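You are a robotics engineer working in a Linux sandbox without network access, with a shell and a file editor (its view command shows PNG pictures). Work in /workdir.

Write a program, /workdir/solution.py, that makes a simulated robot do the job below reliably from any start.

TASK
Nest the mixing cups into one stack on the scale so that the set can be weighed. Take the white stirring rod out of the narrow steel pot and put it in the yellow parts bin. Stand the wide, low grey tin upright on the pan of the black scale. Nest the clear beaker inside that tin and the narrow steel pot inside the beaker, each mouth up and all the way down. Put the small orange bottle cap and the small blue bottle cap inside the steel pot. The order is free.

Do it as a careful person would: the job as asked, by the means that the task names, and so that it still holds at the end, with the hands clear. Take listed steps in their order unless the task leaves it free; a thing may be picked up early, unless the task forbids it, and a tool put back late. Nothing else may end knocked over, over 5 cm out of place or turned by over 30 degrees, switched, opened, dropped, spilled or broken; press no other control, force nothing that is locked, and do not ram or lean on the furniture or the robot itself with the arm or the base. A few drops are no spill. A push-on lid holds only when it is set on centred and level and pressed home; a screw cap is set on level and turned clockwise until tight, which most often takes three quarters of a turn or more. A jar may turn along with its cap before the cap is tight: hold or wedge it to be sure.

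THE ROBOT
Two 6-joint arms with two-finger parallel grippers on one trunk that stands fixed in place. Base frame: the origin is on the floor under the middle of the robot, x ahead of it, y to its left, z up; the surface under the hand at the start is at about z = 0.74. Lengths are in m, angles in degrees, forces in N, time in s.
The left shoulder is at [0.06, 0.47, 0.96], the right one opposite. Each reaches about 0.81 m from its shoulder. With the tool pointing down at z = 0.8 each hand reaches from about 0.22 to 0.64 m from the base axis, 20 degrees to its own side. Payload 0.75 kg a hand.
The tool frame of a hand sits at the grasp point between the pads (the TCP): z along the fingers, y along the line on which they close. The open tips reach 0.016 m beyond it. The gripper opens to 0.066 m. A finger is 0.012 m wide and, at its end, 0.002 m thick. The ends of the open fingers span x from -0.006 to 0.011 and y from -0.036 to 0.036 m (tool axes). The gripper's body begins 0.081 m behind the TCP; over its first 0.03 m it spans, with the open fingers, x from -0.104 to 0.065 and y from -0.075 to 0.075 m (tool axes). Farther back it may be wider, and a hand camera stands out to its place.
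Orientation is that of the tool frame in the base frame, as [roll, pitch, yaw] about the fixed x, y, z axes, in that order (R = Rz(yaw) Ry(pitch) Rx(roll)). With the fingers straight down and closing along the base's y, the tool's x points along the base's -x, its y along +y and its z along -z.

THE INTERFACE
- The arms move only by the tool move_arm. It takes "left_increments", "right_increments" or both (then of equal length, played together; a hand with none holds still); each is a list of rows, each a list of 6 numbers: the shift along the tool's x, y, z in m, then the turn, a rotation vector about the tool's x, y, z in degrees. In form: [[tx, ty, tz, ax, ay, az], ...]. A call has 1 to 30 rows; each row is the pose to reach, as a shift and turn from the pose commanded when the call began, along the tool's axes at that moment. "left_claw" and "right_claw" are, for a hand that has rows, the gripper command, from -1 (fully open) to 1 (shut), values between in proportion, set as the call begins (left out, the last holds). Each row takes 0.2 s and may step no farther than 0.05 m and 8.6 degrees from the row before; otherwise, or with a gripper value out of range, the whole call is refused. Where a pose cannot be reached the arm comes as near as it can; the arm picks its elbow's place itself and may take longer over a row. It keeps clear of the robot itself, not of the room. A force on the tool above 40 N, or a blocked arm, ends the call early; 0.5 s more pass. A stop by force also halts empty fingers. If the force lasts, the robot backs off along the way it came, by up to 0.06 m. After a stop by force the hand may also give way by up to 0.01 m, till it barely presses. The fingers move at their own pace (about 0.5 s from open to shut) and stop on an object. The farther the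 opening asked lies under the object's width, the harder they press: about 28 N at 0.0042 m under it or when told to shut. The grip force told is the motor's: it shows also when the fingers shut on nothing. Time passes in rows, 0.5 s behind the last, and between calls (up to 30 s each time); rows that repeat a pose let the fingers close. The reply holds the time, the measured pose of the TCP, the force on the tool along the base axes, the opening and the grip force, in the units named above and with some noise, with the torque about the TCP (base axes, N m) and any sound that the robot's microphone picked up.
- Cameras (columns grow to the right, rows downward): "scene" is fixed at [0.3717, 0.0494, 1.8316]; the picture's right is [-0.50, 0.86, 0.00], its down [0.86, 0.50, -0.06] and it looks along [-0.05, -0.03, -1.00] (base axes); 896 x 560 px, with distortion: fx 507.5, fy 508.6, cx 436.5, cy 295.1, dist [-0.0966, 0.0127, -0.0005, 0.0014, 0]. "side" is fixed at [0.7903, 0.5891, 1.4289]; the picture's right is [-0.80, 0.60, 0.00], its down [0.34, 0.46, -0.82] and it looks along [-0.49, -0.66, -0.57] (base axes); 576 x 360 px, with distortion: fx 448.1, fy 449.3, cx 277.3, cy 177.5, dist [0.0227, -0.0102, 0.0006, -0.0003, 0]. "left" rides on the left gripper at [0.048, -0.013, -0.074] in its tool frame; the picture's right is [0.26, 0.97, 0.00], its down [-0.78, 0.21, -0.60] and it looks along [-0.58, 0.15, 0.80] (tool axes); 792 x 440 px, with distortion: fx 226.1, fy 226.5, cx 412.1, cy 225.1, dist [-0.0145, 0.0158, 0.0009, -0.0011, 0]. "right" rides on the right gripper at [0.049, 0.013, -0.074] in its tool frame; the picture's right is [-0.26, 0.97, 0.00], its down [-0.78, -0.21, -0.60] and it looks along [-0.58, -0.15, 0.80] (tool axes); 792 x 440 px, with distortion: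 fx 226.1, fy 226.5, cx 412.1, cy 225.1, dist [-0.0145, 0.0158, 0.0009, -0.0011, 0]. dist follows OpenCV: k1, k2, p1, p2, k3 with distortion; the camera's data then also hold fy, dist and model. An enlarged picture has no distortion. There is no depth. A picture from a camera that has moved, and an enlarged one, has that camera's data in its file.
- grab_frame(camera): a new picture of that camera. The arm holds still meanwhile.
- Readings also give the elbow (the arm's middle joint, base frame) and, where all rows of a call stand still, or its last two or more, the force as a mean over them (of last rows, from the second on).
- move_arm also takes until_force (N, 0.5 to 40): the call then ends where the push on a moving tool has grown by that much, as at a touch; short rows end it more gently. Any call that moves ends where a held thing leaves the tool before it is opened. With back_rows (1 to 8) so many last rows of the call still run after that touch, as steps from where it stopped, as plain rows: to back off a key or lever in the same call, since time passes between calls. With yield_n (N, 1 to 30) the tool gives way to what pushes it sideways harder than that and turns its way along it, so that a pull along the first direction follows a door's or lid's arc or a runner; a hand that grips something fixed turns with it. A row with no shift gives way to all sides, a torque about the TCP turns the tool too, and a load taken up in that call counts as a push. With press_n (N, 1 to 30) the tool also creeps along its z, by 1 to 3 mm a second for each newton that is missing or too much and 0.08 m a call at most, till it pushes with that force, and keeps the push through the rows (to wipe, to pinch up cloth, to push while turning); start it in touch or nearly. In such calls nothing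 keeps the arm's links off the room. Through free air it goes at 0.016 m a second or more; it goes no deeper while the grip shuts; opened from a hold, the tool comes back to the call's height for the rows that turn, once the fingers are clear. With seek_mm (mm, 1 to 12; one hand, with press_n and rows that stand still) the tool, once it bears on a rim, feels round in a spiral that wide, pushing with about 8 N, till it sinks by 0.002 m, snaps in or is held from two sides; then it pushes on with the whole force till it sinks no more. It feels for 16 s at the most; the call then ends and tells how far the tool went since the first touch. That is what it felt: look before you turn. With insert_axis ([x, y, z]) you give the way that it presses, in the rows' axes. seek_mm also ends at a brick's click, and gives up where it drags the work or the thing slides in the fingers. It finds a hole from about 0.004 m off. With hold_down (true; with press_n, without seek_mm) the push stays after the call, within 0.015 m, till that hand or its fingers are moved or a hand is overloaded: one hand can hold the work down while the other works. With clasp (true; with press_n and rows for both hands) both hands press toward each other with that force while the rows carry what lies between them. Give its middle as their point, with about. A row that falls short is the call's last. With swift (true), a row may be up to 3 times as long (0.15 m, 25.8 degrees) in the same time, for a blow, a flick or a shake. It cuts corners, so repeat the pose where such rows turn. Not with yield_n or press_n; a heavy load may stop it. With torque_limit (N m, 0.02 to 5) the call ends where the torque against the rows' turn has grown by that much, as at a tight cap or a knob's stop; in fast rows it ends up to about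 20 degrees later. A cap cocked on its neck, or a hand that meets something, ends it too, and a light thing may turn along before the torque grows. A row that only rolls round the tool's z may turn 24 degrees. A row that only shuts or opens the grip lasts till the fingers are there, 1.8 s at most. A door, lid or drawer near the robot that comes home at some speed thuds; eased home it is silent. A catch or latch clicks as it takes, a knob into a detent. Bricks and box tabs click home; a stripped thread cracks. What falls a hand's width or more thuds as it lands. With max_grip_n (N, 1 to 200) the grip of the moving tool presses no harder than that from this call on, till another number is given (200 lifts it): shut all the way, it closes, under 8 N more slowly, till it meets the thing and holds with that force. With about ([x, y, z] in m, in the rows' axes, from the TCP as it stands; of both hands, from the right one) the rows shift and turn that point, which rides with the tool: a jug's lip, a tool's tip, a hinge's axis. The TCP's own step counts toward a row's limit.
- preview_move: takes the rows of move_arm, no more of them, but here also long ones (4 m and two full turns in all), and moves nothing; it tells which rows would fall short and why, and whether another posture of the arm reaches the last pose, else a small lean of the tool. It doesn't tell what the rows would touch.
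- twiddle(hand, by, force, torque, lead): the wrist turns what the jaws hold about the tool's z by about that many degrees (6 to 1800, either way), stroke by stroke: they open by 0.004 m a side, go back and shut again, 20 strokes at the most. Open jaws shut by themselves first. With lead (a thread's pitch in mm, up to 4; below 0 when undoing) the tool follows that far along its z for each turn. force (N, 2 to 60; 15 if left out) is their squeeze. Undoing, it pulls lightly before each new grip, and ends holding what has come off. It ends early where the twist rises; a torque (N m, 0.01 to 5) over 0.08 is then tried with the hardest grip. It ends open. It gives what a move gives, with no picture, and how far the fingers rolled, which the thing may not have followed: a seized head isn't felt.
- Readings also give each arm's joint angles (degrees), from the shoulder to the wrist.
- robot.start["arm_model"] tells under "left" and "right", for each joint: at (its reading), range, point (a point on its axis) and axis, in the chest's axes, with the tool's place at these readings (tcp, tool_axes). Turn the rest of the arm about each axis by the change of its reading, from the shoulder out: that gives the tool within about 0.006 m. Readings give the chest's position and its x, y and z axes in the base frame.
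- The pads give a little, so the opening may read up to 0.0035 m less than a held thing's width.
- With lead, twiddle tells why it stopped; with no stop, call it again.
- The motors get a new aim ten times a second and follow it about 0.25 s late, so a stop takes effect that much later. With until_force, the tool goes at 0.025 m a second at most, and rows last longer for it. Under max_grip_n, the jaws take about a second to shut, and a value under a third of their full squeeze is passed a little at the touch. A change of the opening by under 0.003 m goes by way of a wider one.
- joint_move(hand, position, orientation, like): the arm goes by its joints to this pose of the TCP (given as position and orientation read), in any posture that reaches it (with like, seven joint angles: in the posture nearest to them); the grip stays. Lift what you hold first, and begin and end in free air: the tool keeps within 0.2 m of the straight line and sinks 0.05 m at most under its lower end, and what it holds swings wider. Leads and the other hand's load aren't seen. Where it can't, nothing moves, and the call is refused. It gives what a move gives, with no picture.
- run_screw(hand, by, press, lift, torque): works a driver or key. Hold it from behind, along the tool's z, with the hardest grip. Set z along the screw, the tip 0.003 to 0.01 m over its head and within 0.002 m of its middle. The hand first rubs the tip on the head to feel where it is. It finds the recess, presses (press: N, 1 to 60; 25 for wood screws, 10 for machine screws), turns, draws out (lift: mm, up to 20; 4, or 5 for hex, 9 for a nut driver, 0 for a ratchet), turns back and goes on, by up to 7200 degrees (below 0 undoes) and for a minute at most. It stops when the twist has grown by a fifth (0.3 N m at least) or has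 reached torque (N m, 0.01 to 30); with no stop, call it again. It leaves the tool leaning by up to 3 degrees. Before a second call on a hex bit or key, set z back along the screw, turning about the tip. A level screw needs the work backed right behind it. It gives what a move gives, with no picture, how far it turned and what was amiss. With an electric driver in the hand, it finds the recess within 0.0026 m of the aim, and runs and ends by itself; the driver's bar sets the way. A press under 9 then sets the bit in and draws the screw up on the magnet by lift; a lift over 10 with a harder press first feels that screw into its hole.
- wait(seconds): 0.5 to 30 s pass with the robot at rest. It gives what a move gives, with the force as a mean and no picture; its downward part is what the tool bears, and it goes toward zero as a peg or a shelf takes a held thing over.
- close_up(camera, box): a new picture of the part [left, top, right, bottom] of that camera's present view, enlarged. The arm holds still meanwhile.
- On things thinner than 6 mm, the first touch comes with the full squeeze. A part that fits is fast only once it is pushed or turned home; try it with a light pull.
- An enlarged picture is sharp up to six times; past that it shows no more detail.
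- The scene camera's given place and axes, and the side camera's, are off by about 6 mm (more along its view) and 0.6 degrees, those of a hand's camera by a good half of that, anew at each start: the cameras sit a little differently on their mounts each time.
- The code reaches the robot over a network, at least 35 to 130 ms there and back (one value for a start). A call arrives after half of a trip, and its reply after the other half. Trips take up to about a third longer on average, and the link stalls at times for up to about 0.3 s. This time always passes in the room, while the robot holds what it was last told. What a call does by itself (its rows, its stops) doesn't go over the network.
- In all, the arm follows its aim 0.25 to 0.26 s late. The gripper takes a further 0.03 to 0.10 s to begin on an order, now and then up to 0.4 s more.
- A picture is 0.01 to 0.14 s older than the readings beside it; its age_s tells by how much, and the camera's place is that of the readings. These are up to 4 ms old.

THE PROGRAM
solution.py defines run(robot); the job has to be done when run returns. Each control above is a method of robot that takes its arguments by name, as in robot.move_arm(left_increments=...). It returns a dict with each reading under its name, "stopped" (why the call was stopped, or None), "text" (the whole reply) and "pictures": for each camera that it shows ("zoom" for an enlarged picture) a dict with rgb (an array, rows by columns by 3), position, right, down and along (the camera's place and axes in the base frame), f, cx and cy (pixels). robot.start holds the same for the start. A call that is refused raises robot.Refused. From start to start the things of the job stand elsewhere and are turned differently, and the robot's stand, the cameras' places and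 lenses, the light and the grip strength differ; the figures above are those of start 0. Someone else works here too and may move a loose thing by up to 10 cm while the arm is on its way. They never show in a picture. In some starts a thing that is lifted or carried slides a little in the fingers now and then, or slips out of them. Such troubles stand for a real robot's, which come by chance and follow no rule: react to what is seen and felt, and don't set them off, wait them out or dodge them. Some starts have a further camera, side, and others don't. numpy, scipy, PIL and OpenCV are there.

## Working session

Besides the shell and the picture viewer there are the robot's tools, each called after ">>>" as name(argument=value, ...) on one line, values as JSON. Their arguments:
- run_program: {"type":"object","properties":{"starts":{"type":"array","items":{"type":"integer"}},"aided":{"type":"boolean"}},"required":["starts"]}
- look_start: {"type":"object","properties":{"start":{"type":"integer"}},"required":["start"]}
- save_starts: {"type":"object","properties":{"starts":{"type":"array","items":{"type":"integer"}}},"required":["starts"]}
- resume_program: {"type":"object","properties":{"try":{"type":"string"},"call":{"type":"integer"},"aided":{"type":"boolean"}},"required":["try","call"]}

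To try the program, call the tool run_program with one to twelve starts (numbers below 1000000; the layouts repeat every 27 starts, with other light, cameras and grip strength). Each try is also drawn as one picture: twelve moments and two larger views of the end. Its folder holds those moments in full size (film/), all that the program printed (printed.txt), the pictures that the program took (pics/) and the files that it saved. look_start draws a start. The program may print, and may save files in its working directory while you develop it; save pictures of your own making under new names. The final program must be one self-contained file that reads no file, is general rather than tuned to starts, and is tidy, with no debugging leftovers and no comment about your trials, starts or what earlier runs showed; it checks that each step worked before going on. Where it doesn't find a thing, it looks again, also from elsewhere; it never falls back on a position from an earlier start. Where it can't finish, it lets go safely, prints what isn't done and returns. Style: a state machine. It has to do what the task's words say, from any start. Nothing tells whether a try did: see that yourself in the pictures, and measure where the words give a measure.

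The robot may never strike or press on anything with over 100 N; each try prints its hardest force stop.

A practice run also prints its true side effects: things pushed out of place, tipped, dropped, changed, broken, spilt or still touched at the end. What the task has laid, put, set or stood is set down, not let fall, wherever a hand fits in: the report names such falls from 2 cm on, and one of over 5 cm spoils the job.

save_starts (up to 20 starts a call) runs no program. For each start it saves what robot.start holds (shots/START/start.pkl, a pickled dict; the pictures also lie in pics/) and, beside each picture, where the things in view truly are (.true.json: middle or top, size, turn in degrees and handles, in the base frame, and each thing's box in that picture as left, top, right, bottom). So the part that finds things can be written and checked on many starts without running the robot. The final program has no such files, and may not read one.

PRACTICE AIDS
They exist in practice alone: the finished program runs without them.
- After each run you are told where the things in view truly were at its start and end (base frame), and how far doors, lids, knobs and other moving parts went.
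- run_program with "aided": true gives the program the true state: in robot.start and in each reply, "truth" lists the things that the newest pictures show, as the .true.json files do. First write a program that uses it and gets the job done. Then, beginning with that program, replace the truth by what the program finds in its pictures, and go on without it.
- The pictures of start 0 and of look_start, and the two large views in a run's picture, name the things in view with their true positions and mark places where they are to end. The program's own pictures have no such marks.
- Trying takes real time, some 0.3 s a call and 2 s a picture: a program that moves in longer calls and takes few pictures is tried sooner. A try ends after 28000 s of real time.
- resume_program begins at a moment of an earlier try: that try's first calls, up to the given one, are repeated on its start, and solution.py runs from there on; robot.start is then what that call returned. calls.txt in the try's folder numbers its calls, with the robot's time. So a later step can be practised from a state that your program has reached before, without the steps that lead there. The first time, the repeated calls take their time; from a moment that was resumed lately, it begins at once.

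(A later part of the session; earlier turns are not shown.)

```bash
cd /workdir && ls && wc -l *.py && cat head.py build.py dev.py
```

```text
__pycache__
build.py
dev.py
dv.py
e_all.py
e_floor.py
e_hold.py
e_hold2.py
e_hold3.py
e_hold4.py
e_hold5.py
e_hold6.py
e_jam.py
e_pinch.py
e_yaw.py
ed1.py
ex.py
head.py
job.py
kin.py
ld.py
lib.py
mont.py
old
pics
plan.py
runs
shots
solution.py
start0
t1.py
t10.py
t11.py
t12.py
t13.py
t14.py
t15.py
t16.py
t17.py
t18.py
t19.py
t2.py
t20.py
t21.py
t22.py
t23.py
t24.py
t25.py
t26.py
t27.py
t28.py
t29.py
t3.py
t30.py
t4.py
t5.py
t6.py
t7.py
t8.py
t9.py
tab.py
tab2.py
things.py
v
vis.py
    10 build.py
   128 dev.py
    19 dv.py
    52 e_all.py
     6 e_floor.py
    29 e_hold.py
    27 e_hold2.py
    27 e_hold3.py
    27 e_hold4.py
    33 e_hold5.py
    29 e_hold6.py
    22 e_jam.py
    39 e_pinch.py
    25 e_yaw.py
     7 ed1.py
    77 ex.py
     8 head.py
   358 job.py
   312 kin.py
    16 ld.py
    67 lib.py
    11 mont.py
   310 plan.py
  1930 solution.py
    16 t1.py
    26 t10.py
    15 t11.py
    27 t12.py
     5 t13.py
    17 t14.py
    14 t15.py
    19 t16.py
    13 t17.py
    27 t18.py
    14 t19.py
    20 t2.py
    15 t20.py
    17 t21.py
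    18 t22.py
     7 t23.py
    26 t24.py
    14 t25.py
    29 t26.py
    10 t27.py
     7 t28.py
    30 t29.py
    44 t3.py
    19 t30.py
    21 t4.py
    12 t5.py
    13 t6.py
    20 t7.py
    30 t8.py
     9 t9.py
    14 tab.py
    12 tab2.py
   423 things.py
   392 vis.py
  4964 total
"""Nest the tin, the beaker and the pot on the scale, with the caps in the pot and the rod in the bin."""
import math
from collections import Counter, namedtuple
from enum import Enum

import cv2
import numpy as np
from scipy.spatial.transform import Rotation
import re,sys
head=open('head.py').read(); body=[]
for f in ('vis','kin','things','plan','job'):
    t=open(f+'.py').read()
    body.append(re.sub(r'^(from \S+ import .*|import .*)\n','',t,flags=re.M).strip('\n'))
s=head+'\n'+'\n\n\n'.join(body)+'\n'
if 'final' not in sys.argv:
    s+='\n\n'+open('dev.py').read()
    for extra in sys.argv[1:]: s+='\n'+open(extra).read()
open('solution.py','w').write(s); compile(s,'solution.py','exec'); print(len(s.split('\n')),'lines')
# ---- development hooks (not part of the final program)
import pickle, time, traceback, sys as _sys
np.set_printoptions(suppress=True, precision=1, linewidth=220)
_log = open('log.txt', 'w'); _D = dict(n=0, job=None, truth={}, pic=0, calls=0)
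def note(*a): print(*a, file=_log, flush=True)
_T0 = time.time()
_names = {id(v): k for k, v in SHAPES.items()}
_call0 = Link.call
def _call(self, name, **a):
    r = _call0(self, name, **a); _D['calls'] += 1
    if r.get('pictures'): _D['pic'] = _D['calls']
    for t in r.get('truth') or []:
        _D['truth'][t['name'] + ('' if t['name'] != 'lid' else str([x for x in r['truth'] if x['name'] == 'lid'].index(t)))] = dict(t, call=_D['calls'])
    if name == 'preview_move' and 'body' in r['text']: note('  pv #%d' % _D['calls'], r['text'][:150])
    if name == 'move_arm':
        t = r['text']
        if r['stopped'] or 'short' in t or 'sound' in t or 'heard' in t:
            h = _D['job'] and _D['job'].hand
            if h: note('  !! stretch %.3f F %s tip %s goal %s' % (h.stretch(h.tip, h.read_axes), h.value('ft_force'), h.tip * 1000, h.goal[0] * 1000))
            note('  !! #%d' % _D['calls'], r['stopped'], '|', ' '.join(x for x in t.split('\n') if not x.startswith(('left_', 'right_', 'chest', 't:')))[:300])
    return r
Link.call = _call
_locate0 = locate
def locate(view, shape, prior, shift, lean=0.0, yaw=0.0):
    f = _locate0(view, shape, prior, shift, lean, yaw); _D['n'] += 1
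    who = _sys._getframe(1).f_code.co_name; nm = _names.get(id(shape), type(shape).__name__)
    note('   L%03d #%d %s %s off %s lean %s sup %.2f seen %.2f' % (_D['n'], _D['pic'], who, nm, (f.centre - prior.centre) * 1000, np.degrees((f.axis - prior.axis)[:2]), f.support, f.seen))
    im = (255 * (view.rgb / 255.) ** .75).astype(np.uint8)
    cv2.drawContours(im, cv2.findContours(view.hidden, cv2.RETR_LIST, cv2.CHAIN_APPROX_NONE)[0], -1, (0, 120, 255), 1)
    u = outline(view, shape, f)[1]
    for q in u[view.shows(u)]: cv2.circle(im, tuple((q * 16).round().astype(int)), 20, (255, 0, 0), -1, cv2.LINE_AA, 4)
    cv2.imwrite('L%03d.jpg' % _D['n'], im[..., ::-1])
    d = {k: x for k, x in view.__dict__.items() if k not in ('_cache', 'rgb', 'hidden')}
    pickle.dump(dict(view=d, rgb=cv2.imencode('.png', view.rgb)[1], hidden=cv2.imencode('.png', view.hidden)[1], name=nm, who=who, offset=getattr(shape, 'shift', None),
                     prior=(prior.centre, prior.axes), found=(f.centre, f.axes), args=(shift, lean, yaw)), open('L%03d.pkl' % _D['n'], 'wb'))
    return f
_TR = {'tin': 'scrap tin', 'beaker': 'lab beaker', 'pot': 'stirrer pot', 'rod': 'stirring rod', 'scale': 'bench scale pan', 'bin': 'repair kit bin'}
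def _true(n):
    t = _D['truth'].get(_TR.get(n))
    if not t: return None
    c = np.array(t.get('centre') or t['top'], float)
    if n == 'beaker': a = math.radians(t['yaw']); c[:2] += .002 * np.array([math.cos(a), math.sin(a)])
    return c, t.get('tilt'), t.get('foot_top_z')
_sink0 = Hand.sink
def _sink(self, depth):
    j = _D['job']; t = j.transfer; s = ''
    if t and j.load and _D['truth'] and t.host and _true(t.name) and _true(t.host):
        _call(j.link, 'grab_frame', camera=self.name)
        p = j.held_pose(); a, b = _true(t.name), _true(t.host)
        s = 'EST mid %s TRUE mid %s tilt %s z %s' % ((p.centre - p.axis * HEIGHT[t.name] / 2 - j.bench.at[t.host].centre)[:2] * 1000, (a[0] - b[0])[:2] * 1000, a[1], a[2]) + ' EST foot z %.4f' % (p.centre[2] - HEIGHT[t.name])
    before = self.tip; lag = _sink0(self, depth)
    note('   sink #%d %.1f lag %.1f side %s F %s w %.4f' % (_D['calls'], depth * 1000, lag * 1000, (self.tip - before)[:2] * 1000, self.value('ft_force'), self.opening), s)
    return lag
Hand.sink = _sink
def _rise():
    a, b = _true('pot'), _true('beaker')
    return ' TRUE rise %.1f tilts %s %s' % ((a[0][2] + .04 - b[0][2] - .0478) * 1000, a[1], b[1]) if a and b else ''
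_bd0 = Hand.bear_down
def _bd(self, force, lowest):
    j = _D['job']; rim = j.bench.at['beaker'].centre; z = []; n0 = Hand.nudge; a = self.tip; t0 = j.link.reading['t']; b0 = _D['truth'] and _true('beaker')[0]
    def nud(s, shift):
        z.append('%.1f/%.0f/%.0f' % ((s.tip[2] - rim[2]) * 1000, (s.tip[2] - s.goal[0][2]) * 1000, s.value('ft_force')[2])); _D['side'] = (s.tip - a)[:2] * 1000; _D['F'] = s.value('ft_force')
        if _D['truth'] and len(z) % 4 == 1:
            _call(j.link, 'grab_frame', camera=s.name); b = _true('beaker'); z[-1] += '{%s t%s rd%s}' % ((b[0][:2] - b0[:2]) * 1000, b[1], _D['side'])
        return n0(s, shift)
    Hand.nudge = nud
    try: r = _bd0(self, force, lowest)
    finally:
        Hand.nudge = n0
        if _D['truth']: _call(j.link, 'grab_frame', camera=self.name)
        note('   bear #%d %.0f s from %s z/lead/F' % (_D['calls'], j.link.reading['t'] - t0, (a - rim) * 1000), ' '.join(z), 'side', _D['side'], 'F', _D['F'], 'w %.4f' % self.opening, _rise())
    return r
Hand.bear_down = _bd
_fit0 = Bench.fit
def _fit(self, view, name, shift, lean):
    f = _fit0(self, view, name, shift, lean)
    if self.is_nest(name): note('   gauge %.1f off %s sup %.2f' % (self.rise * 1000, (f.centre - self.at[name].centre) * 1000, f.support), _rise())
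    return f
Bench.fit = _fit
_grip0 = Hand.grip
def _grip(self, opening, force=200):
    _grip0(self, opening, force)
    if opening == 0 and (force == 200 or self.opening > .0005): note('   shut #%d w %.4f Fg %.1f tip %s' % (_D['calls'], self.opening, self.value('gripper_force'), (self.tip - _D['job'].transfer.source.centre) * 1000))
Hand.grip = _grip
_mv0 = Hand.move
def _mv(self, place, axes=None, pace=0.03, within=None, rounds=4):
    t0 = Hand.travel; e = []
    def tr(s, *a, **k): t0(s, *a, **k); e.append(str((s.tip - s.goal[0]) * 1000))
    Hand.travel = tr
    try: _mv0(self, place, axes, pace, within, rounds)
    finally: Hand.travel = t0
    if len(e) > 2: note('   mv', *e, 'q', np.degrees(self.joints()[3:]))
Hand.move = _mv
_cp0 = coloured_part
def coloured_part(view, name, white, pose, radius):
    r = _cp0(view, name, white, pose, radius)
    if radius > 0.02:
        note('   peer #%d %s %.2f' % (_D['pic'], name, r))
    return r
def run(robot):
    if 'arm_model' in robot.start:
        pickle.dump(robot.start, open('start.pkl', 'wb')); return Job(robot).run()
    folder, *extra = open('/workdir/resume.txt').read().split('\n')
    st = dict(pickle.load(open('/workdir/runs/%s/start.pkl' % folder, 'rb')))
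    class R:
        start = st
        def __getattr__(s, n): return getattr(robot, n)
    job = Job(R()); job.link.reading = robot.wait(seconds=0.5)
    for h in job.hands: h.aim = h.joints() + h.softness(h.joints())[0]; h.goal = h.tip, h.read_axes
    exec('\n'.join(extra), dict(globals(), job=job)); job.run()
def _wrap(name):
    f = getattr(Job, name)
    def g(self):
        _D['job'] = self; h = self.hand
        note('%s #%d t=%.0f real %.0f' % (name.upper(), _D['calls'], self.link.reading['t'], time.time() - _T0), *(('w %.4f' % h.opening, 'tip', h.tip * 1000, 'bias', h.bias * 1000, 'skew', np.degrees(rotvec_of(h.skew))) if self.transfer else ()))
        try: r = f(self)
        except Exception as e:
            note('  XX', type(e).__name__, e)
            if not isinstance(e, (Setback, Blocked)): note(traceback.format_exc())
            raise
        if name == 'survey': note('  AT', ' '.join('%s %s' % (k, np.round(p.centre * 1000)) for k, p in self.bench.at.items()), 'missing', self.bench.missing())
        if name == 'plan' and self.transfer:
            t = self.transfer; note('  ==>', t.key, 'host', getattr(t, 'host', None), 'tilt %.0f cost %.1f' % (t.tilt, t.cost()), getattr(t, 'target', 0) * 1000)
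        if name in ('grasp', 'align'): note('  load', self.load.centre * 1000, 'lean', np.degrees(self.held_pose().axis[:2]), 'w', h.opening)
        return r
    setattr(Job, name, g)
for _s in State:
    if _s is not State.FINISH: _wrap(_s.name.lower())
```

```bash
cd /workdir && cat job.py
```

```text
from plan import *

State = Enum("State", "SURVEY PLAN APPROACH GRASP CARRY ALIGN LOWER RELEASE PRESS SEAT RECOVER FINISH")
PARKS = ((0.27, 0.39, 1.08), (0.2, 0.6, 1.12))
LOOKOUT = (0.3, 0.2, 1.06)
SPREAD = 0.044  # the opening at which both fingers bear on the inside of the pot's rim

# How far from its known pose a hand's camera may see a thing: sideways, in height, and in lean.
Leeway = namedtuple("Leeway", "side height lean")
FIRST, USUAL, CARRIED = Leeway(0.035, 0.02, 7), Leeway(0.02, 0.008, 4), Leeway(0.014, 0.007, 4)
NEAR, TRACKED = Leeway(0.008, 0.005, 3), Leeway(0.006, 0.002, 0)


class Setback(Exception):
    """A step did not work."""


class Job:
    """The state machine. Each state does its step, checks it and names the next state."""

    def __init__(self, robot):
        self.link = Link(robot)
        self.hands = [Hand(self.link, "left"), Hand(self.link, "right")]
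        self.bench = Bench()
        self.planner = Planner(self.bench, self.hands)
        self.corrections = {hand: [] for hand in self.hands}
        self.transfer = self.hand = self.load = None
        self.trail, self.setbacks, self.searches = [], 0, Counter()

    def run(self):
        for hand in self.hands:
            self.park(hand)
            hand.calibrate()
        state = State.SURVEY
        while state is not State.FINISH:
            try:
                state = getattr(self, state.name.lower())()
            except (Setback, Blocked, self.link.robot.Refused) as trouble:
                print(f"{state.name.lower()}: {trouble}")
                self.setbacks += 1
                state = State.RECOVER if self.setbacks < 30 else State.FINISH
        self.finish()

    # Looking

    def fixed_camera(self, name):
        def look(points=None):
            view = self.link.picture(name, None if points is None else self.link.lens[name].project(points))
            for hand in self.hands:
                for hull in hand.hulls():
                    view.hide(hull)
            return view
        return look

    def other_cameras(self):
        """Further views of the bench: with the arms elsewhere, from the side, and from each hand."""
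        for hand in self.hands:
            self.park(hand, PARKS[1])
        yield self.fixed_camera("scene")
        if "side" in self.link.lens:
            yield self.fixed_camera("side")
        for hand in self.hands:
            self.park(hand)
            self.park(hand, LOOKOUT)
            yield hand.look
            self.park(hand)

    def held_pose(self):
        return Pose(self.hand.tip + self.hand.axes @ self.load.centre, self.hand.axes @ self.load.axes)

    def hold(self, pose):
        self.load = Pose(self.hand.axes.T @ (pose.centre - self.hand.tip), self.hand.axes.T @ pose.axes)

    def sight(self, name, leeway):
        """Find a standing thing with the working hand's camera and set the hand right by it."""
        bench, known = self.bench, self.bench.at[name]
        view = self.hand.look(bench.around(bench.shape(name), known, min(leeway.side, 0.02) + 0.004))
        if self.load:
            view.hide(self.held_pose().points(SHAPES[self.transfer.name].corners), 8)
        found = bench.fit(view, name, [leeway.side, leeway.side, leeway.height], leeway.lean * (name in VESSELS))
        if found.support > 0.5 and found.seen > 0.15:
            self.hand.anchor(view, found, known)
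        elif leeway is not TRACKED or found.seen > 0.4:
            raise Setback(f"the {name} is not where it was seen")

    def gauge_pot(self):
        """Go and see how far the pot's rim stands over the beaker's."""
        self.hand.move(*self.transfer.look_pose(), within=0.003)
        self.sight("beaker", USUAL)
        return self.bench.rise

    def check_grip(self):
        low, high = self.transfer.grip.widths
        if not low < self.hand.opening < high:
            raise Setback(f"the {self.transfer.name} is not held as it should be")

    def measure_load(self):
        """See how the vessel hangs in the fingers now."""
        self.check_grip()
        name, host, guess = self.transfer.name, self.transfer.host, self.held_pose()
        if name in VESSELS:
            shape = self.bench.shape(name)
            view = self.hand.look(self.bench.around(shape, guess, 0.015))
            if host in VESSELS:
                view.hide_loop(self.bench.at[host].points(SHAPES[host].rim), 0.006)
            found = best_of([polish(view, shape, guess, guess, [0.0005] * 3, 0.5), locate(view, shape, guess, [0.005] * 3, 7)])
            if found.support < 0.65:
                found = best_of([found, locate(view, shape, guess, [0.012] * 3, 18)])
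            if found.support < 0.45:
                raise Setback(f"the {name} is not to be made out in the fingers")
            self.hold(found)
            if angle_between(found.axis, UP) > 14 or (found.centre - self.hand.tip) @ found.axis < 0.004:
                raise Setback(f"the {name} has slid in the fingers")

    # Moving

    def park(self, hand, place=PARKS[0]):
        """Rise clear of the things and go where the cameras see the bench."""
        place = np.array(place) * [1, 1 if hand.name == "left" else -1, 1] + hand.bias
        hand.travel([(ceiling(hand, *hand.goal), hand.goal[1]), (place, hand.posture(place, 0))], 0.04)

    def come_to(self, pose, name):
        """Come down to a pose that has a thing in view, and make sure that the thing has stayed in its place."""
        hand, earlier, before = self.hand, self.corrections[self.hand], self.hand.bias
        hand.travel([(ceiling(hand, *pose), pose[1]), pose], 0.04)
        self.sight(name, USUAL if earlier else FIRST)
        if earlier and np.linalg.norm(hand.bias - before) > 0.014 and not self.planner.failures[self.planner.goal]:
            raise Setback(f"the {name} seems to have been moved")
        earlier.append(np.r_[hand.bias, rotvec_of(hand.skew)])

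    def upright_at(self, top):
        """The tool's pose that holds the load upright, or as nearly so as the arm can, with its foot under a place."""
        hand, height, tip = self.hand, HEIGHT[self.transfer.name], top
        for _ in range(4):
            axes = self.transfer.attitude(tip)
            axes = hand.eased(tip, swing(axes @ hand.skew @ self.load.axis, UP) @ axes)
            tip = top - height * UP - axes @ hand.skew @ (self.load.centre - height * self.load.axis)
        return tip, axes

    def carry_through(self, stops):
        self.trail += [(tip - self.hand.bias, axes) for tip, axes in stops]
        self.hand.travel(stops, 0.02)
        self.check_grip()

    def touch_down(self, gap):
        """Sink until the load bears on what lies about `gap` under it."""
        name = self.transfer.name
        if not any(self.hand.sink(depth) > 0.003 for depth in (gap + 0.005, 0.005, 0.005, 0.005)):
            raise Setback(f"nothing bears the {name}")
        if self.held_pose().centre[2] > self.transfer.target[2] + 0.012:
            raise Setback(f"the {name} does not go all the way down")

    def withdraw(self, opening):
        """Loosen the fingers and rise straight out of what they were at."""
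        self.hand.grip(opening)
        self.load, above = None, self.hand.tip + 0.04 * UP
        self.hand.move(above, self.hand.eased(above, self.hand.goal[1]), pace=0.012)

    def leave(self):
        self.transfer = None
        for hand in self.hands:
            self.park(hand)
        return State.SURVEY

    # States

    def survey(self):
        self.bench.survey(self.fixed_camera("scene"), afresh=True)
        self.searches.update(self.bench.missing())
        if any(self.searches[name] < 4 for name in self.bench.missing()):
            for camera in self.other_cameras():
                self.bench.survey(camera, afresh=False)
                if not self.bench.missing():
                    break
            for hand in self.hands:
                self.park(hand)
        return State.PLAN

    def plan(self):
        borrowed = [np.r_[seen[:3], 0, 0, 0] for seen in sum(self.corrections.values(), [])] or [np.zeros(6)]
        for hand in self.hands:
            usual = np.median(self.corrections[hand] or borrowed, 0)
            hand.rebase(usual[:3], turn(usual[3:]))
        self.transfer = self.planner.next() if self.setbacks < 24 else None
        if not self.transfer:
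            return State.FINISH
        self.hand = self.transfer.hand
        return State.PRESS if isinstance(self.transfer, Push) else State.APPROACH

    def approach(self):
        hand, transfer = self.hand, self.transfer
        mark = "pot" if transfer.name == "rod" and transfer.leans else transfer.name
        hand.grip(transfer.grip.opening)
        self.come_to(transfer.look_pose(), mark)
        hand.move(*transfer.near_pose(), within=0.002)
        if mark == transfer.name:
            self.sight(mark, NEAR)
        return State.GRASP

    def grasp(self):
        hand, transfer = self.hand, self.transfer
        hand.move(*transfer.pick_pose(), pace=0.01, within=0.0015)
        self.hold(transfer.source)
        self.trail = [(hand.goal[0] - hand.bias, hand.goal[1])]
        hand.grip(0)
        self.check_grip()
        if transfer.name == "rod":
            self.carry_through([transfer.lifted_pose()])
        else:
            self.carry_through([(hand.goal[0] + LIFT * UP, hand.goal[1])])
            self.measure_load()
        return State.CARRY

    def carry(self):
        hand, transfer = self.hand, self.transfer
        if transfer.name == "rod":
            over = transfer.lay_pose(0.155)
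            self.carry_through([(np.r_[hand.goal[0][:2], max(hand.goal[0][2], over[0][2] + 0.04)], hand.goal[1]),
                                (over[0] + 0.04 * UP, over[1]), over])
        else:
            way = transfer.route(transfer.source.centre + LIFT * UP, transfer.stations()[0])
            self.carry_through([self.upright_at(top) for top in way])
        return State.ALIGN

    def align(self):
        """Check on the host. A vessel is measured from beside it, then followed while the load moves over its mouth."""
        transfer = self.transfer
        if transfer.host in ("scale", "bin") and self.bench.has_moved(self.fixed_camera("scene")(), transfer.host):
            raise Setback(f"the {transfer.host} is not where it was seen")
        self.measure_load()
        if transfer.host in VESSELS:
            self.sight(transfer.host, CARRIED)
            for station in transfer.stations()[1:]:
                self.carry_through([self.upright_at(station)])
                self.measure_load()
                self.sight(transfer.host, TRACKED)
        return State.LOWER

    def lower(self):
        hand, transfer = self.hand, self.transfer
        if transfer.name == "rod":
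            hand.move(*transfer.lay_pose(0.008), pace=0.02)
            hand.sink(0.008)
        elif transfer.host in VESSELS:
            self.enter_mouth()
            depth = self.held_pose().centre[2] - transfer.target[2]
            if transfer.name in CAPS:
                hand.sink(depth)
            elif any(hand.sink((depth - 0.008) / 4) > 0.007 for _ in range(4)):
                raise Setback(f"the {transfer.name} sticks in the {transfer.host}")
            else:
                self.touch_down(0.008)
        else:
            hand.move(*self.upright_at(transfer.hover()), pace=0.015, within=0.003)
            self.touch_down(HOVER)
        self.check_grip()
        return State.RELEASE

    def enter_mouth(self):
        """Bring the load's foot into the host's mouth; where it meets the rim, lift it and try a little aside."""
        hand, transfer = self.hand, self.transfer
        steps = about_up(hand.heading(transfer.target))[:, :2] * 0.003
        for aside in ((0, 0), (1, 0), (-1, 0), (0, 1), (0, -1), (2, 0), (-2, 0), (1, 1), (1, -1), (-1, 1), (-1, -1)):
            tip, axes = self.upright_at(transfer.hover() + steps @ aside)
            hand.move(tip, axes, pace=0.01, within=0.001)
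            if hand.sink(HOVER + 0.01) < 0.005:
                return
            hand.move(tip + 0.004 * UP, axes, pace=0.01)
            self.measure_load()
        raise Setback(f"the {transfer.name} does not go into the {transfer.host}")

    def release(self):
        bench, transfer = self.bench, self.transfer
        self.withdraw(transfer.grip.release)
        if transfer.name != "rod":
            bench.relocate(transfer.name, transfer.target)
        if transfer.name in CAPS and transfer.host:
            view = self.hand.look()
            bench.peer_into_pot(view, bench_white(view), transfer.name)
        return self.leave()

    def press(self):
        """The pot is a close fit and slides down only under a steady push: spread fingers bear inside its rim."""
        bench, hand, push = self.bench, self.hand, self.transfer
        hand.grip(SPREAD)
        self.come_to(push.middle_pose(0.065, 0.015 + 0.001 * push.tilt), "beaker")
        hand.move(*push.middle_pose(max(bench.rise, 0) + 0.015), within=0.002)
        self.sight("beaker", NEAR)
        hand.move(*push.middle_pose(bench.rise - 0.002), pace=0.01, within=0.0015)
        hand.bear_down(22, push.target[2] - 0.024)
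        self.withdraw(push.grip.opening)
        if self.gauge_pot() > -0.002:
            raise Setback("the pot does not slide down the beaker")
        return State.SEAT

    def seat(self):
        """With the beaker's wall loosely between the fingers, the inner one pushes the pot's rim the rest of the way."""
        bench, hand, push = self.bench, self.hand, self.transfer
        for _ in range(3):
            hand.move(*push.near_pose(), within=0.002)
            self.sight("beaker", NEAR)
            if self.straddle_wall():
                hand.bear_down(18, push.target[2] + HOME_RISE - 0.006)
            self.withdraw(push.grip.release)
            if self.gauge_pot() < HOME_RISE + 0.0025:
                bench.rise, bench.seated = HOME_RISE, True
                return self.leave()
        raise Setback("the pot is not all the way down")

    def straddle_wall(self):
        """Go down by steps until the fingers shut on something. Tells whether that is the beaker's wall alone."""
        hand, grip = self.hand, self.transfer.grip
        tip, axes = self.transfer.pick_pose()
        hand.move(tip + 0.004 * UP, axes, pace=0.01, within=0.0015)
        for _ in range(8):
            hand.grip(grip.opening)
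            hand.sink(0.0015)
            hand.grip(0, force=3)
            if hand.opening > grip.widths[0]:
                break
        return grip.widths[0] < hand.opening < grip.widths[1]

    def recover(self):
        """Put down what is still held and get out of the way."""
        transfer = self.transfer
        if transfer:
            self.planner.note_failure(transfer)
        if self.load:
            self.put_back()
        if self.load or isinstance(transfer, Push):
            self.withdraw(transfer.grip.release)
        return self.leave()

    def put_back(self):
        """Take the load back over the way it came and down until it is borne; each failed call leaves less to try."""
        hand, transfer, trail = self.hand, self.transfer, self.trail
        self.trail = None if not trail else []
        if trail is None or hand.opening < transfer.grip.widths[0]:
            return
        if len(trail) > 1:
            stops = [hand.goal] + [(tip + hand.bias, axes) for tip, axes in trail[:0:-1]]
            level = max(tip[2] for tip, _ in stops) + 0.01
            stops = [(np.r_[tip[:2], level], axes) for tip, axes in stops] + stops[-1:]
            hand.travel([(tip, hand.eased(tip, axes)) for tip, axes in stops], 0.02)
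            self.measure_load()
            hand.move(*(self.upright_at(transfer.source.centre + HOVER * UP) if transfer.name != "rod" else transfer.pick_pose()),
                      pace=0.015)
        for _ in range(4 if trail else 30):
            if hand.sink(0.006) > 0.003:
                break

    def finish(self):
        undone = [f"the {name} is not in or on the {host}" for name, host in HOST.items() if not self.bench.is_done(name)]
        print("Not done: " + "; ".join(undone) + "." if undone else "Done: the cups are nested on the scale.")


def run(robot):
    Job(robot).run()
```

```bash
cd /workdir && cat vis.py
```

```text
import math
import cv2
import numpy as np
from scipy.spatial.transform import Rotation

UP = np.array([0.0, 0.0, 1.0])
UNSEEN = 0.25  # what an edge counts for where the picture cannot show it


def unit(v):
    v = np.asarray(v, float)
    return v / np.maximum(np.linalg.norm(v, axis=-1, keepdims=True), 1e-12)


def turn(rotvec):
    return Rotation.from_rotvec(rotvec).as_matrix()


def rotvec_of(matrix):
    return Rotation.from_matrix(matrix).as_rotvec()


def about_up(angle):
    return turn(angle * UP)


def swing(a, b):
    """The least rotation that takes direction a to direction b."""
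    a, b = unit(a), unit(b)
    cross = np.cross(a, b)
    return turn(unit(cross) * math.atan2(np.linalg.norm(cross), a @ b))


def angle_between(a, b):
    return math.degrees(math.acos(np.clip(unit(a) @ unit(b), -1, 1)))


class View:
    """A picture with its camera model and a mask of what is hidden in it."""

    def __init__(self, picture):
        self.rgb = np.ascontiguousarray(picture["rgb"])
        self.height, self.width = self.rgb.shape[:2]
        self.place = np.array(picture["position"], float)
        u, _, v = np.linalg.svd(np.array([picture[k] for k in ("right", "down", "along")], float).T)
        self.axes = u @ v
        self.focal = np.array([picture["f"], picture.get("fy", picture["f"])], float)
        self.centre = np.array([picture["cx"], picture["cy"]], float)
        self.dist = np.array(picture.get("dist", [0.0] * 5), float)
        self.hidden = np.zeros((self.height, self.width), np.uint8)
        self._cache = {}

    def depth(self, points):
        return (np.asarray(points) - self.place) @ self.axes[:, 2]

    def project(self, points):
        local = (np.asarray(points) - self.place) @ self.axes
        xy = local[..., :2] / np.maximum(local[..., 2:], 1e-3)
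        if self.dist.any():
            xy = np.clip(xy, -2.2, 2.2)
            k1, k2, p1, p2, k3 = self.dist
            x, y = xy[..., 0], xy[..., 1]
            r2 = x * x + y * y
            gain = 1 + r2 * (k1 + r2 * (k2 + r2 * k3))
            xy = np.stack([x * gain + 2 * p1 * x * y + p2 * (r2 + 2 * x * x),
                           y * gain + 2 * p2 * x * y + p1 * (r2 + 2 * y * y)], -1)
        return xy * self.focal + self.centre

    def ray(self, pixels):
        pixels = np.asarray(pixels, float)
        matrix = np.array([[self.focal[0], 0, self.centre[0]], [0, self.focal[1], self.centre[1]], [0, 0, 1]])
        xy = cv2.undistortPointsIter(pixels.reshape(-1, 1, 2), matrix, self.dist, None, None, (3, 30, 1e-8))
        xy = xy.reshape(pixels.shape)
        return np.concatenate([xy, np.ones_like(xy[..., :1])], -1) @ self.axes.T

    def on_level(self, pixels, z):
        ray = self.ray(pixels)
        return self.place + ray * ((z - self.place[2]) / ray[..., 2:])

    def pixel_size(self, point):
        return self.depth(point) / self.focal[0]

    def sample(self, image, pixels):
        pixels = np.asarray(pixels, np.float32)
        flat = pixels.reshape(-1, pixels.shape[-2], 2)
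        out = cv2.remap(image, flat, None, cv2.INTER_LINEAR, borderMode=cv2.BORDER_REPLICATE)
        return out.reshape(pixels.shape[:-1] + image.shape[2:])

    def shows(self, pixels):
        u, v = np.rint(pixels[..., 0]).astype(int), np.rint(pixels[..., 1]).astype(int)
        inside = (u >= 2) & (v >= 2) & (u < self.width - 2) & (v < self.height - 2)
        return inside & (self.hidden[np.clip(v, 0, self.height - 1), np.clip(u, 0, self.width - 1)] == 0)

    def hide(self, points, margin=3):
        """Mask the convex outline of some points of space."""
        hull = cv2.convexHull(np.clip(self.project(points), -9000, 9000).astype(np.int32))
        cv2.fillConvexPoly(self.hidden, hull, 1)
        cv2.polylines(self.hidden, [hull], True, 1, 2 * margin + 1)

    def hide_loop(self, points, width):
        """Mask a band along a closed line in space."""
        thickness = 1 + int(width / self.pixel_size(points.mean(0)))
        cv2.polylines(self.hidden, [np.clip(self.project(points), -9000, 9000).astype(np.int32)], True, 1, thickness)

    def tone(self, mix):
        """The picture as one channel, in units of its grain."""
        if mix not in self._cache:
            tone = cv2.GaussianBlur(np.sqrt(self.rgb.astype(np.float32) + 6) @ np.float32(mix), (0, 0), 0.7)
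            slope = cv2.Sobel(cv2.blur(tone, (1, 7)), -1, 1, 0) / 8
            grain = np.median(np.abs(slope - cv2.blur(slope, (7, 1)))) * 1.5
            self._cache[mix] = tone / max(grain, 0.012)
        return self._cache[mix]

    def edge_maps(self, mix, shrink):
        """For eight directions, how clear an edge lies near each pixel of the picture made smaller."""
        if (mix, shrink) not in self._cache:
            tone = cv2.resize(self.tone(mix), None, fx=1 / shrink, fy=1 / shrink, interpolation=cv2.INTER_AREA)
            gx, gy = (cv2.Sobel(tone, -1, *order) / 8 for order in ((1, 0), (0, 1)))
            x, y = np.meshgrid(np.arange(-5, 6), np.arange(-5, 6))
            maps = []
            for angle in np.arange(8) * np.pi / 8:
                c, s = math.cos(angle), math.sin(angle)
                kernel = np.exp(-(x * c + y * s) ** 2 / 0.4 - (y * c - x * s) ** 2 / 12).astype(np.float32)
                across = np.abs(cv2.filter2D(c * gx + s * gy, -1, kernel / kernel.sum()))
                along = cv2.filter2D(np.abs(c * gy - s * gx), -1, kernel / kernel.sum())
                edge = np.maximum(across - 0.8 * along, 0)
                maps.append(cv2.GaussianBlur(cv2.dilate(clarity(edge), np.ones((2, 2))), (0, 0), 0.7))
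            self._cache[mix, shrink] = np.array(maps)
        return self._cache[mix, shrink]


def clarity(slope):
    """From 0 for grain to 1 for a strong edge."""
    return np.clip(np.log(np.maximum(slope, 1.5) / 1.5) / math.log(12), 0, 1) ** 0.7


class Pose:
    """Where a shape was found, and how well the picture bears that out."""

    def __init__(self, centre, axes=None):
        self.centre = np.array(centre, float)
        self.axes = np.eye(3) if axes is None else axes
        self.score = self.support = self.seen = 0.0

    @property
    def axis(self):
        return self.axes[:, 2]

    def points(self, local):
        return self.centre + np.asarray(local) @ self.axes.T


def arc(radius, z, first, last, count, weight=1.0):
    angles = first + (last - first) * (np.arange(count) + 0.5) / count
    c, s, zero = np.cos(angles), np.sin(angles), np.zeros(count)
    return np.c_[radius * c, radius * s, zero + z, -s, c, zero, zero + weight]


def segment(a, b, count, weight=1.0):
    a, b = np.array(a, float), np.array(b, float)
    steps = (np.arange(count)[:, None] + 0.5) / count
    return np.c_[a + steps * (b - a), np.tile(unit(b - a), (count, 1)), np.full(count, weight)]


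GREY = (1 / 3, 1 / 3, 1 / 3)


class Cylinder:
    """A round thing; its origin is the middle of its top. Rings and floor are given by radius and level."""

    def __init__(self, rings, radii, height, body_weight, mix=GREY, floor=None):
        self.rings, self.radii, self.height, self.body_weight = rings, radii, height, body_weight
        self.mix, self.floor = mix, floor
        self.radius = self.size = radii[0]
        hoop = arc(1, 0, 0, 2 * np.pi, 24)[:, :3]
        self.rim = hoop * rings[0][0]
        self.corners = np.vstack([self.rim, hoop * radii[1] - height * UP])

    def edges(self, eye):
        parts = [arc(radius, z, 0, 2 * np.pi, 60) for radius, z in self.rings]
        top, foot = self.radii
        off, level = math.hypot(eye[0], eye[1]), top + (top - foot) * eye[2] / self.height
        if off > level * 1.1 and self.body_weight:
            facing, half = math.atan2(eye[1], eye[0]), math.acos(level / off)
            parts.append(arc(foot, -self.height, facing - half, facing + half, int(4 + 20 * half), self.body_weight))
            count = int(np.clip(25 * self.height * (off - level) / (abs(eye[2]) + self.height) / top, 1, 14))
            for side in (facing - half, facing + half):
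                out = np.array([math.cos(side), math.sin(side), 0])
                parts.append(segment(top * out - 0.003 * UP, foot * out - (self.height - 0.003) * UP,
                                     count, self.body_weight))
        if self.floor:
            ring = arc(*self.floor, 0, 2 * np.pi, 60)
            at_mouth = ring[:, :2] + (eye[:2] - ring[:, :2]) * ring[:, 2:3] / (ring[:, 2:3] - eye[2])
            parts.append(ring[np.linalg.norm(at_mouth, axis=1) < self.rings[-1][0]])
        return np.vstack(parts)

    def hides(self, points, eye):
        """For each point, whether this thing stands between it and the eye."""
        probes = points[:, None] + unit(eye - points)[:, None] * np.arange(0.001, 0.13, 0.002)[:, None]
        within = (np.linalg.norm(probes[..., :2], axis=-1) < self.radius) & (np.abs(probes[..., 2] / self.height + 0.5) < 0.5)
        return within.any(1)


class Nest:
    """A clear vessel with an opaque one in it, whose rim stands over its own by `rise`."""

    def __init__(self, outer, inner, rise):
        self.outer, self.inner, self.shift = outer, inner, rise * UP
        self.size, self.mix = outer.size, outer.mix
        self.corners = np.vstack([outer.corners, inner.corners + self.shift])

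    def edges(self, eye):
        outer, inner = self.outer.edges(eye), self.inner.edges(eye - self.shift)
        inner[:, :3] += self.shift
        return np.vstack([outer[~self.inner.hides(outer[:, :3] - self.shift, eye - self.shift)], inner])


class Wire:
    """A thing given by a fixed set of edges."""

    def __init__(self, parts, size, mix=GREY):
        self.parts, self.size, self.mix = np.vstack(parts), size, mix
        self.corners = self.parts[:, :3]

    def edges(self, eye):
        return self.parts


class Block:
    """A convex thing given by its corners; its edges are its silhouette."""

    def __init__(self, corners, size, mix=GREY):
        self.corners, self.size, self.mix = np.array(corners, float), size, mix

    def edges(self, eye):
        local = (self.corners - eye) @ swing(UP, self.corners.mean(0) - eye)
        ring = self.corners[cv2.convexHull(np.float32(local[:, :2] / local[:, 2:]), returnPoints=False)[:, 0]]
        return np.vstack([segment(a, b, 1 + int(10 * np.linalg.norm(b - a) / self.size))
                          for a, b in zip(ring, np.roll(ring, 1, 0))])


def box_corners(xs, ys, zs):
    return np.array([[x, y, z] for x in xs for y in ys for z in zs], float)


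def outline(view, shape, pose):
    """A shape's edge samples: points in space, pixels, normals in the picture, weights."""
    edges = shape.edges(pose.axes.T @ (view.place - pose.centre))
    points = pose.centre + edges[:, :3] @ pose.axes.T
    pixels = view.project(points)
    tangent = unit(view.project(points + 1e-4 * edges[:, 3:6] @ pose.axes.T) - pixels)
    return points, pixels, np.c_[tangent[:, 1], -tangent[:, 0]], edges[:, 6]


def edge_jacobian(view, pose, points, pixels, normals):
    """How far each edge sample moves across its edge for a shift and a turn of the shape."""
    slope = np.stack([((view.project(points + 1e-4 * step) - pixels) * normals).sum(1) / 1e-4 for step in np.eye(3)], 1)
    return np.c_[slope, np.cross(points - pose.centre, slope)]


def moved(pose, twist):
    return Pose(pose.centre + twist[:3], turn(twist[3:]) @ pose.axes)


def sweep(view, shape, pose, twists, shrink):
    """Coarse score of a shape at each of many small displacements from a pose."""
    points, _, normals, weights = outline(view, shape, pose)
    maps = view.edge_maps(shape.mix, shrink)
    bins = np.rint(np.arctan2(normals[:, 1], normals[:, 0]) * 8 / np.pi).astype(int) % 8
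    scores = []
    for chunk in np.array_split(twists, 1 + len(twists) // 1000):
        pixels = view.project(pose.centre + chunk[:, None, :3] + (points - pose.centre) @ turn(-chunk[:, 3:]))
        u, v = (np.clip((pixels[..., k] + 0.5) / shrink + 0.5, 0, maps.shape[2 - k] - 1).astype(int) for k in (0, 1))
        scores.append(np.where(view.shows(pixels), maps[bins, v, u], UNSEEN) @ weights / weights.sum())
    return np.concatenate(scores)


def best_apart(places, scores, count, gap):
    """Indices of the best places that lie at least `gap` apart."""
    chosen, scores = [], scores.copy()
    while len(chosen) < count and scores.max() > -1:
        chosen.append(int(scores.argmax()))
        scores[np.linalg.norm(places - places[chosen[-1]], axis=1) < gap] = -2
    return chosen


def edge_profiles(view, mix, pixels, normals, span):
    """Edge clarity along each normal, kept at its peaks only, with their exact offsets."""
    offsets = np.arange(-math.ceil(span) - 1.5, math.ceil(span) + 2, 0.5)
    tangents = np.c_[-normals[:, 1], normals[:, 0]]
    line = pixels[:, None] + offsets[:, None] * normals[:, None]
    tone = sum(view.sample(view.tone(mix), line + k * tangents[:, None]) for k in (-3, -1.5, 0, 1.5, 3)) / 5
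    slope = np.abs(tone[:, 3:] - tone[:, :-3]) / 1.5
    before, here, after = slope[:, :-2], slope[:, 1:-1], slope[:, 2:]
    peak = (here > before) & (here >= after)
    exact = (offsets[3:] + offsets[:-3])[1:-1] / 2 + 0.25 * (after - before) / np.maximum(2 * here - before - after, 1e-6)
    return np.where(peak, clarity(here), 0), np.where(peak, exact, 0)


def unlikeliness(twists, spread):
    squares = (twists / np.maximum(spread, 0.001)) ** 2
    return (0.004 * squares + 0.002 * squares ** 2).sum(-1)


def refine(view, shape, start, prior, spread, widths):
    """Pull a shape onto the picture's edges. `spread` is the doubt about `prior`: three shifts, three turns."""
    pose = Pose(start.centre, start.axes)
    stiffness = np.diag(1 / spread ** 2)
    for index, width in enumerate(widths):
        points, pixels, normals, weights = outline(view, shape, pose)
        visible = weights * view.shows(pixels)
        away = np.r_[pose.centre - prior.centre, rotvec_of(pose.axes @ prior.axes.T)]
        clear, offsets = edge_profiles(view, shape.mix, pixels, normals, 2.5 * width)
        match = clear * np.exp(-0.5 * (offsets / width) ** 2)
        pick = np.arange(len(match)), match.argmax(1)
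        if index < len(widths) - 1:
            trust = visible * match[pick] / (width * width + 1.0)
            jacobian = edge_jacobian(view, pose, points, pixels, normals)
            pose = moved(pose, np.linalg.solve(jacobian.T @ (jacobian * trust[:, None]) + stiffness,
                                               jacobian.T @ (trust * offsets[pick]) - stiffness @ away))
    pose.seen = visible.sum() / weights.sum()
    pose.support = float(match[pick] @ visible / max(visible.sum(), 1e-6))
    pose.score = pose.support * pose.seen + UNSEEN * (1 - pose.seen) - unlikeliness(away, spread)
    return pose


def doubt(shift, lean, yaw):
    return 0.7 * np.maximum(np.r_[shift, np.radians([lean, lean, yaw])], 1e-7)


def coarseness(view, shape, pose):
    """By how much a picture may be made smaller with a shape still well drawn in it."""
    return 2 ** int(np.clip(round(math.log2(max(shape.size / view.pixel_size(pose.centre), 1) / 22)), 0, 3))


def polish(view, shape, start, prior, shift, lean=0.0, yaw=0.0):
    """Fit a shape from a start that is nearly right."""
    fine = max(1.0, coarseness(view, shape, prior) / 3.2)
    return refine(view, shape, start, prior, doubt(shift, lean, yaw), fine * np.array([2, 1.6, 1.3, 1.3, 1, 1, 1]))


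def locate(view, shape, prior, shift, lean=0.0, yaw=0.0):
    """Find a shape within `shift` (x, y, z) of a prior pose, leaning or turned by up to some degrees."""
    random, spread, shrink = np.random.default_rng(0), doubt(shift, lean, yaw), coarseness(view, shape, prior)
    points, pixels, normals, weights = outline(view, shape, prior)
    jacobian = edge_jacobian(view, prior, points, pixels, normals)
    metric = jacobian.T @ (jacobian * weights[:, None]) / weights.sum()
    twists = random.uniform(-1, 1, (5000, 6)) * spread / 0.7
    for level in (shrink, shrink, max(shrink // 2, 1)):
        scores = sweep(view, shape, prior, twists, level) - unlikeliness(twists, spread)
        root = np.linalg.cholesky(metric / level ** 2 + np.diag(4 / spread ** 2))
        parents = twists[best_apart(twists @ root, scores, 30, 0.9)]
        children = 0.45 * random.standard_normal((60, len(parents), 6)) @ np.linalg.inv(root)
        twists = np.vstack([parents, (parents + children).reshape(-1, 6)])
    leans = [np.radians([0, 0, 0, size * math.cos(angle), size * math.sin(angle), 0])
             for size in (2, 4.5) if size < 2 * lean for angle in size + np.arange(6) * np.pi / 3]
    found = prior
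    for hops in (parents[:12], leans, 0.8 * random.standard_normal((10, 6)) @ np.linalg.inv(root)):
        found = best_of(polish(view, shape, moved(found, hop), prior, shift, lean, yaw) for hop in [np.zeros(6), *hops])
    return found


def best_of(poses):
    return max(poses, key=lambda pose: pose.score, default=None)


def finger_point(opening, side, x, y, back):
    return [x, side * (opening / 2 + y), -back]


def finger_wire(opening):
    """The outline of both finger blades, from the middle between their tips."""
    parts = []
    for side in (-1, 1):
        ends = [finger_point(opening, side, *p) for p in (
            (0.0038, 0, 0), (-0.0038, 0, 0), (-0.0055, 0.0002, 0.002), (-0.0224, 0.0048, 0.05),
            (0.0052, 0.0032, 0.002), (0.011, 0.015, 0.03))]
        parts += [segment(*ends[0:2], 10), segment(*ends[2:4], 20), segment(*ends[4:6], 20)]
    return Wire(parts, 0.02)


def finger_hulls(opening):
    """Convex pieces that together cover both fingers."""
    blade = [(x, y, back) for back, xs, ys in ((0, (-0.005, 0.005), (0, 0.0025)),
                                               (0.05, (-0.0226, 0.0155), (0.0048, 0.024)))
             for x in xs for y in ys]
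    root = [(x, y, back) for back, xs, ys in ((0.05, (-0.0226, 0.018), (0.0048, 0.024)),
                                              (0.058, (-0.026, 0.027), (0.0055, 0.027)),
                                              (0.07, (-0.031, 0.027), (0.0065, 0.027)),
                                              (0.085, (-0.024, 0.018), (0.0065, 0.027)))
            for x in xs for y in ys]
    return [np.array([finger_point(opening, side, *p) for p in piece]) for side in (-1, 1) for piece in (blade, root)]
```

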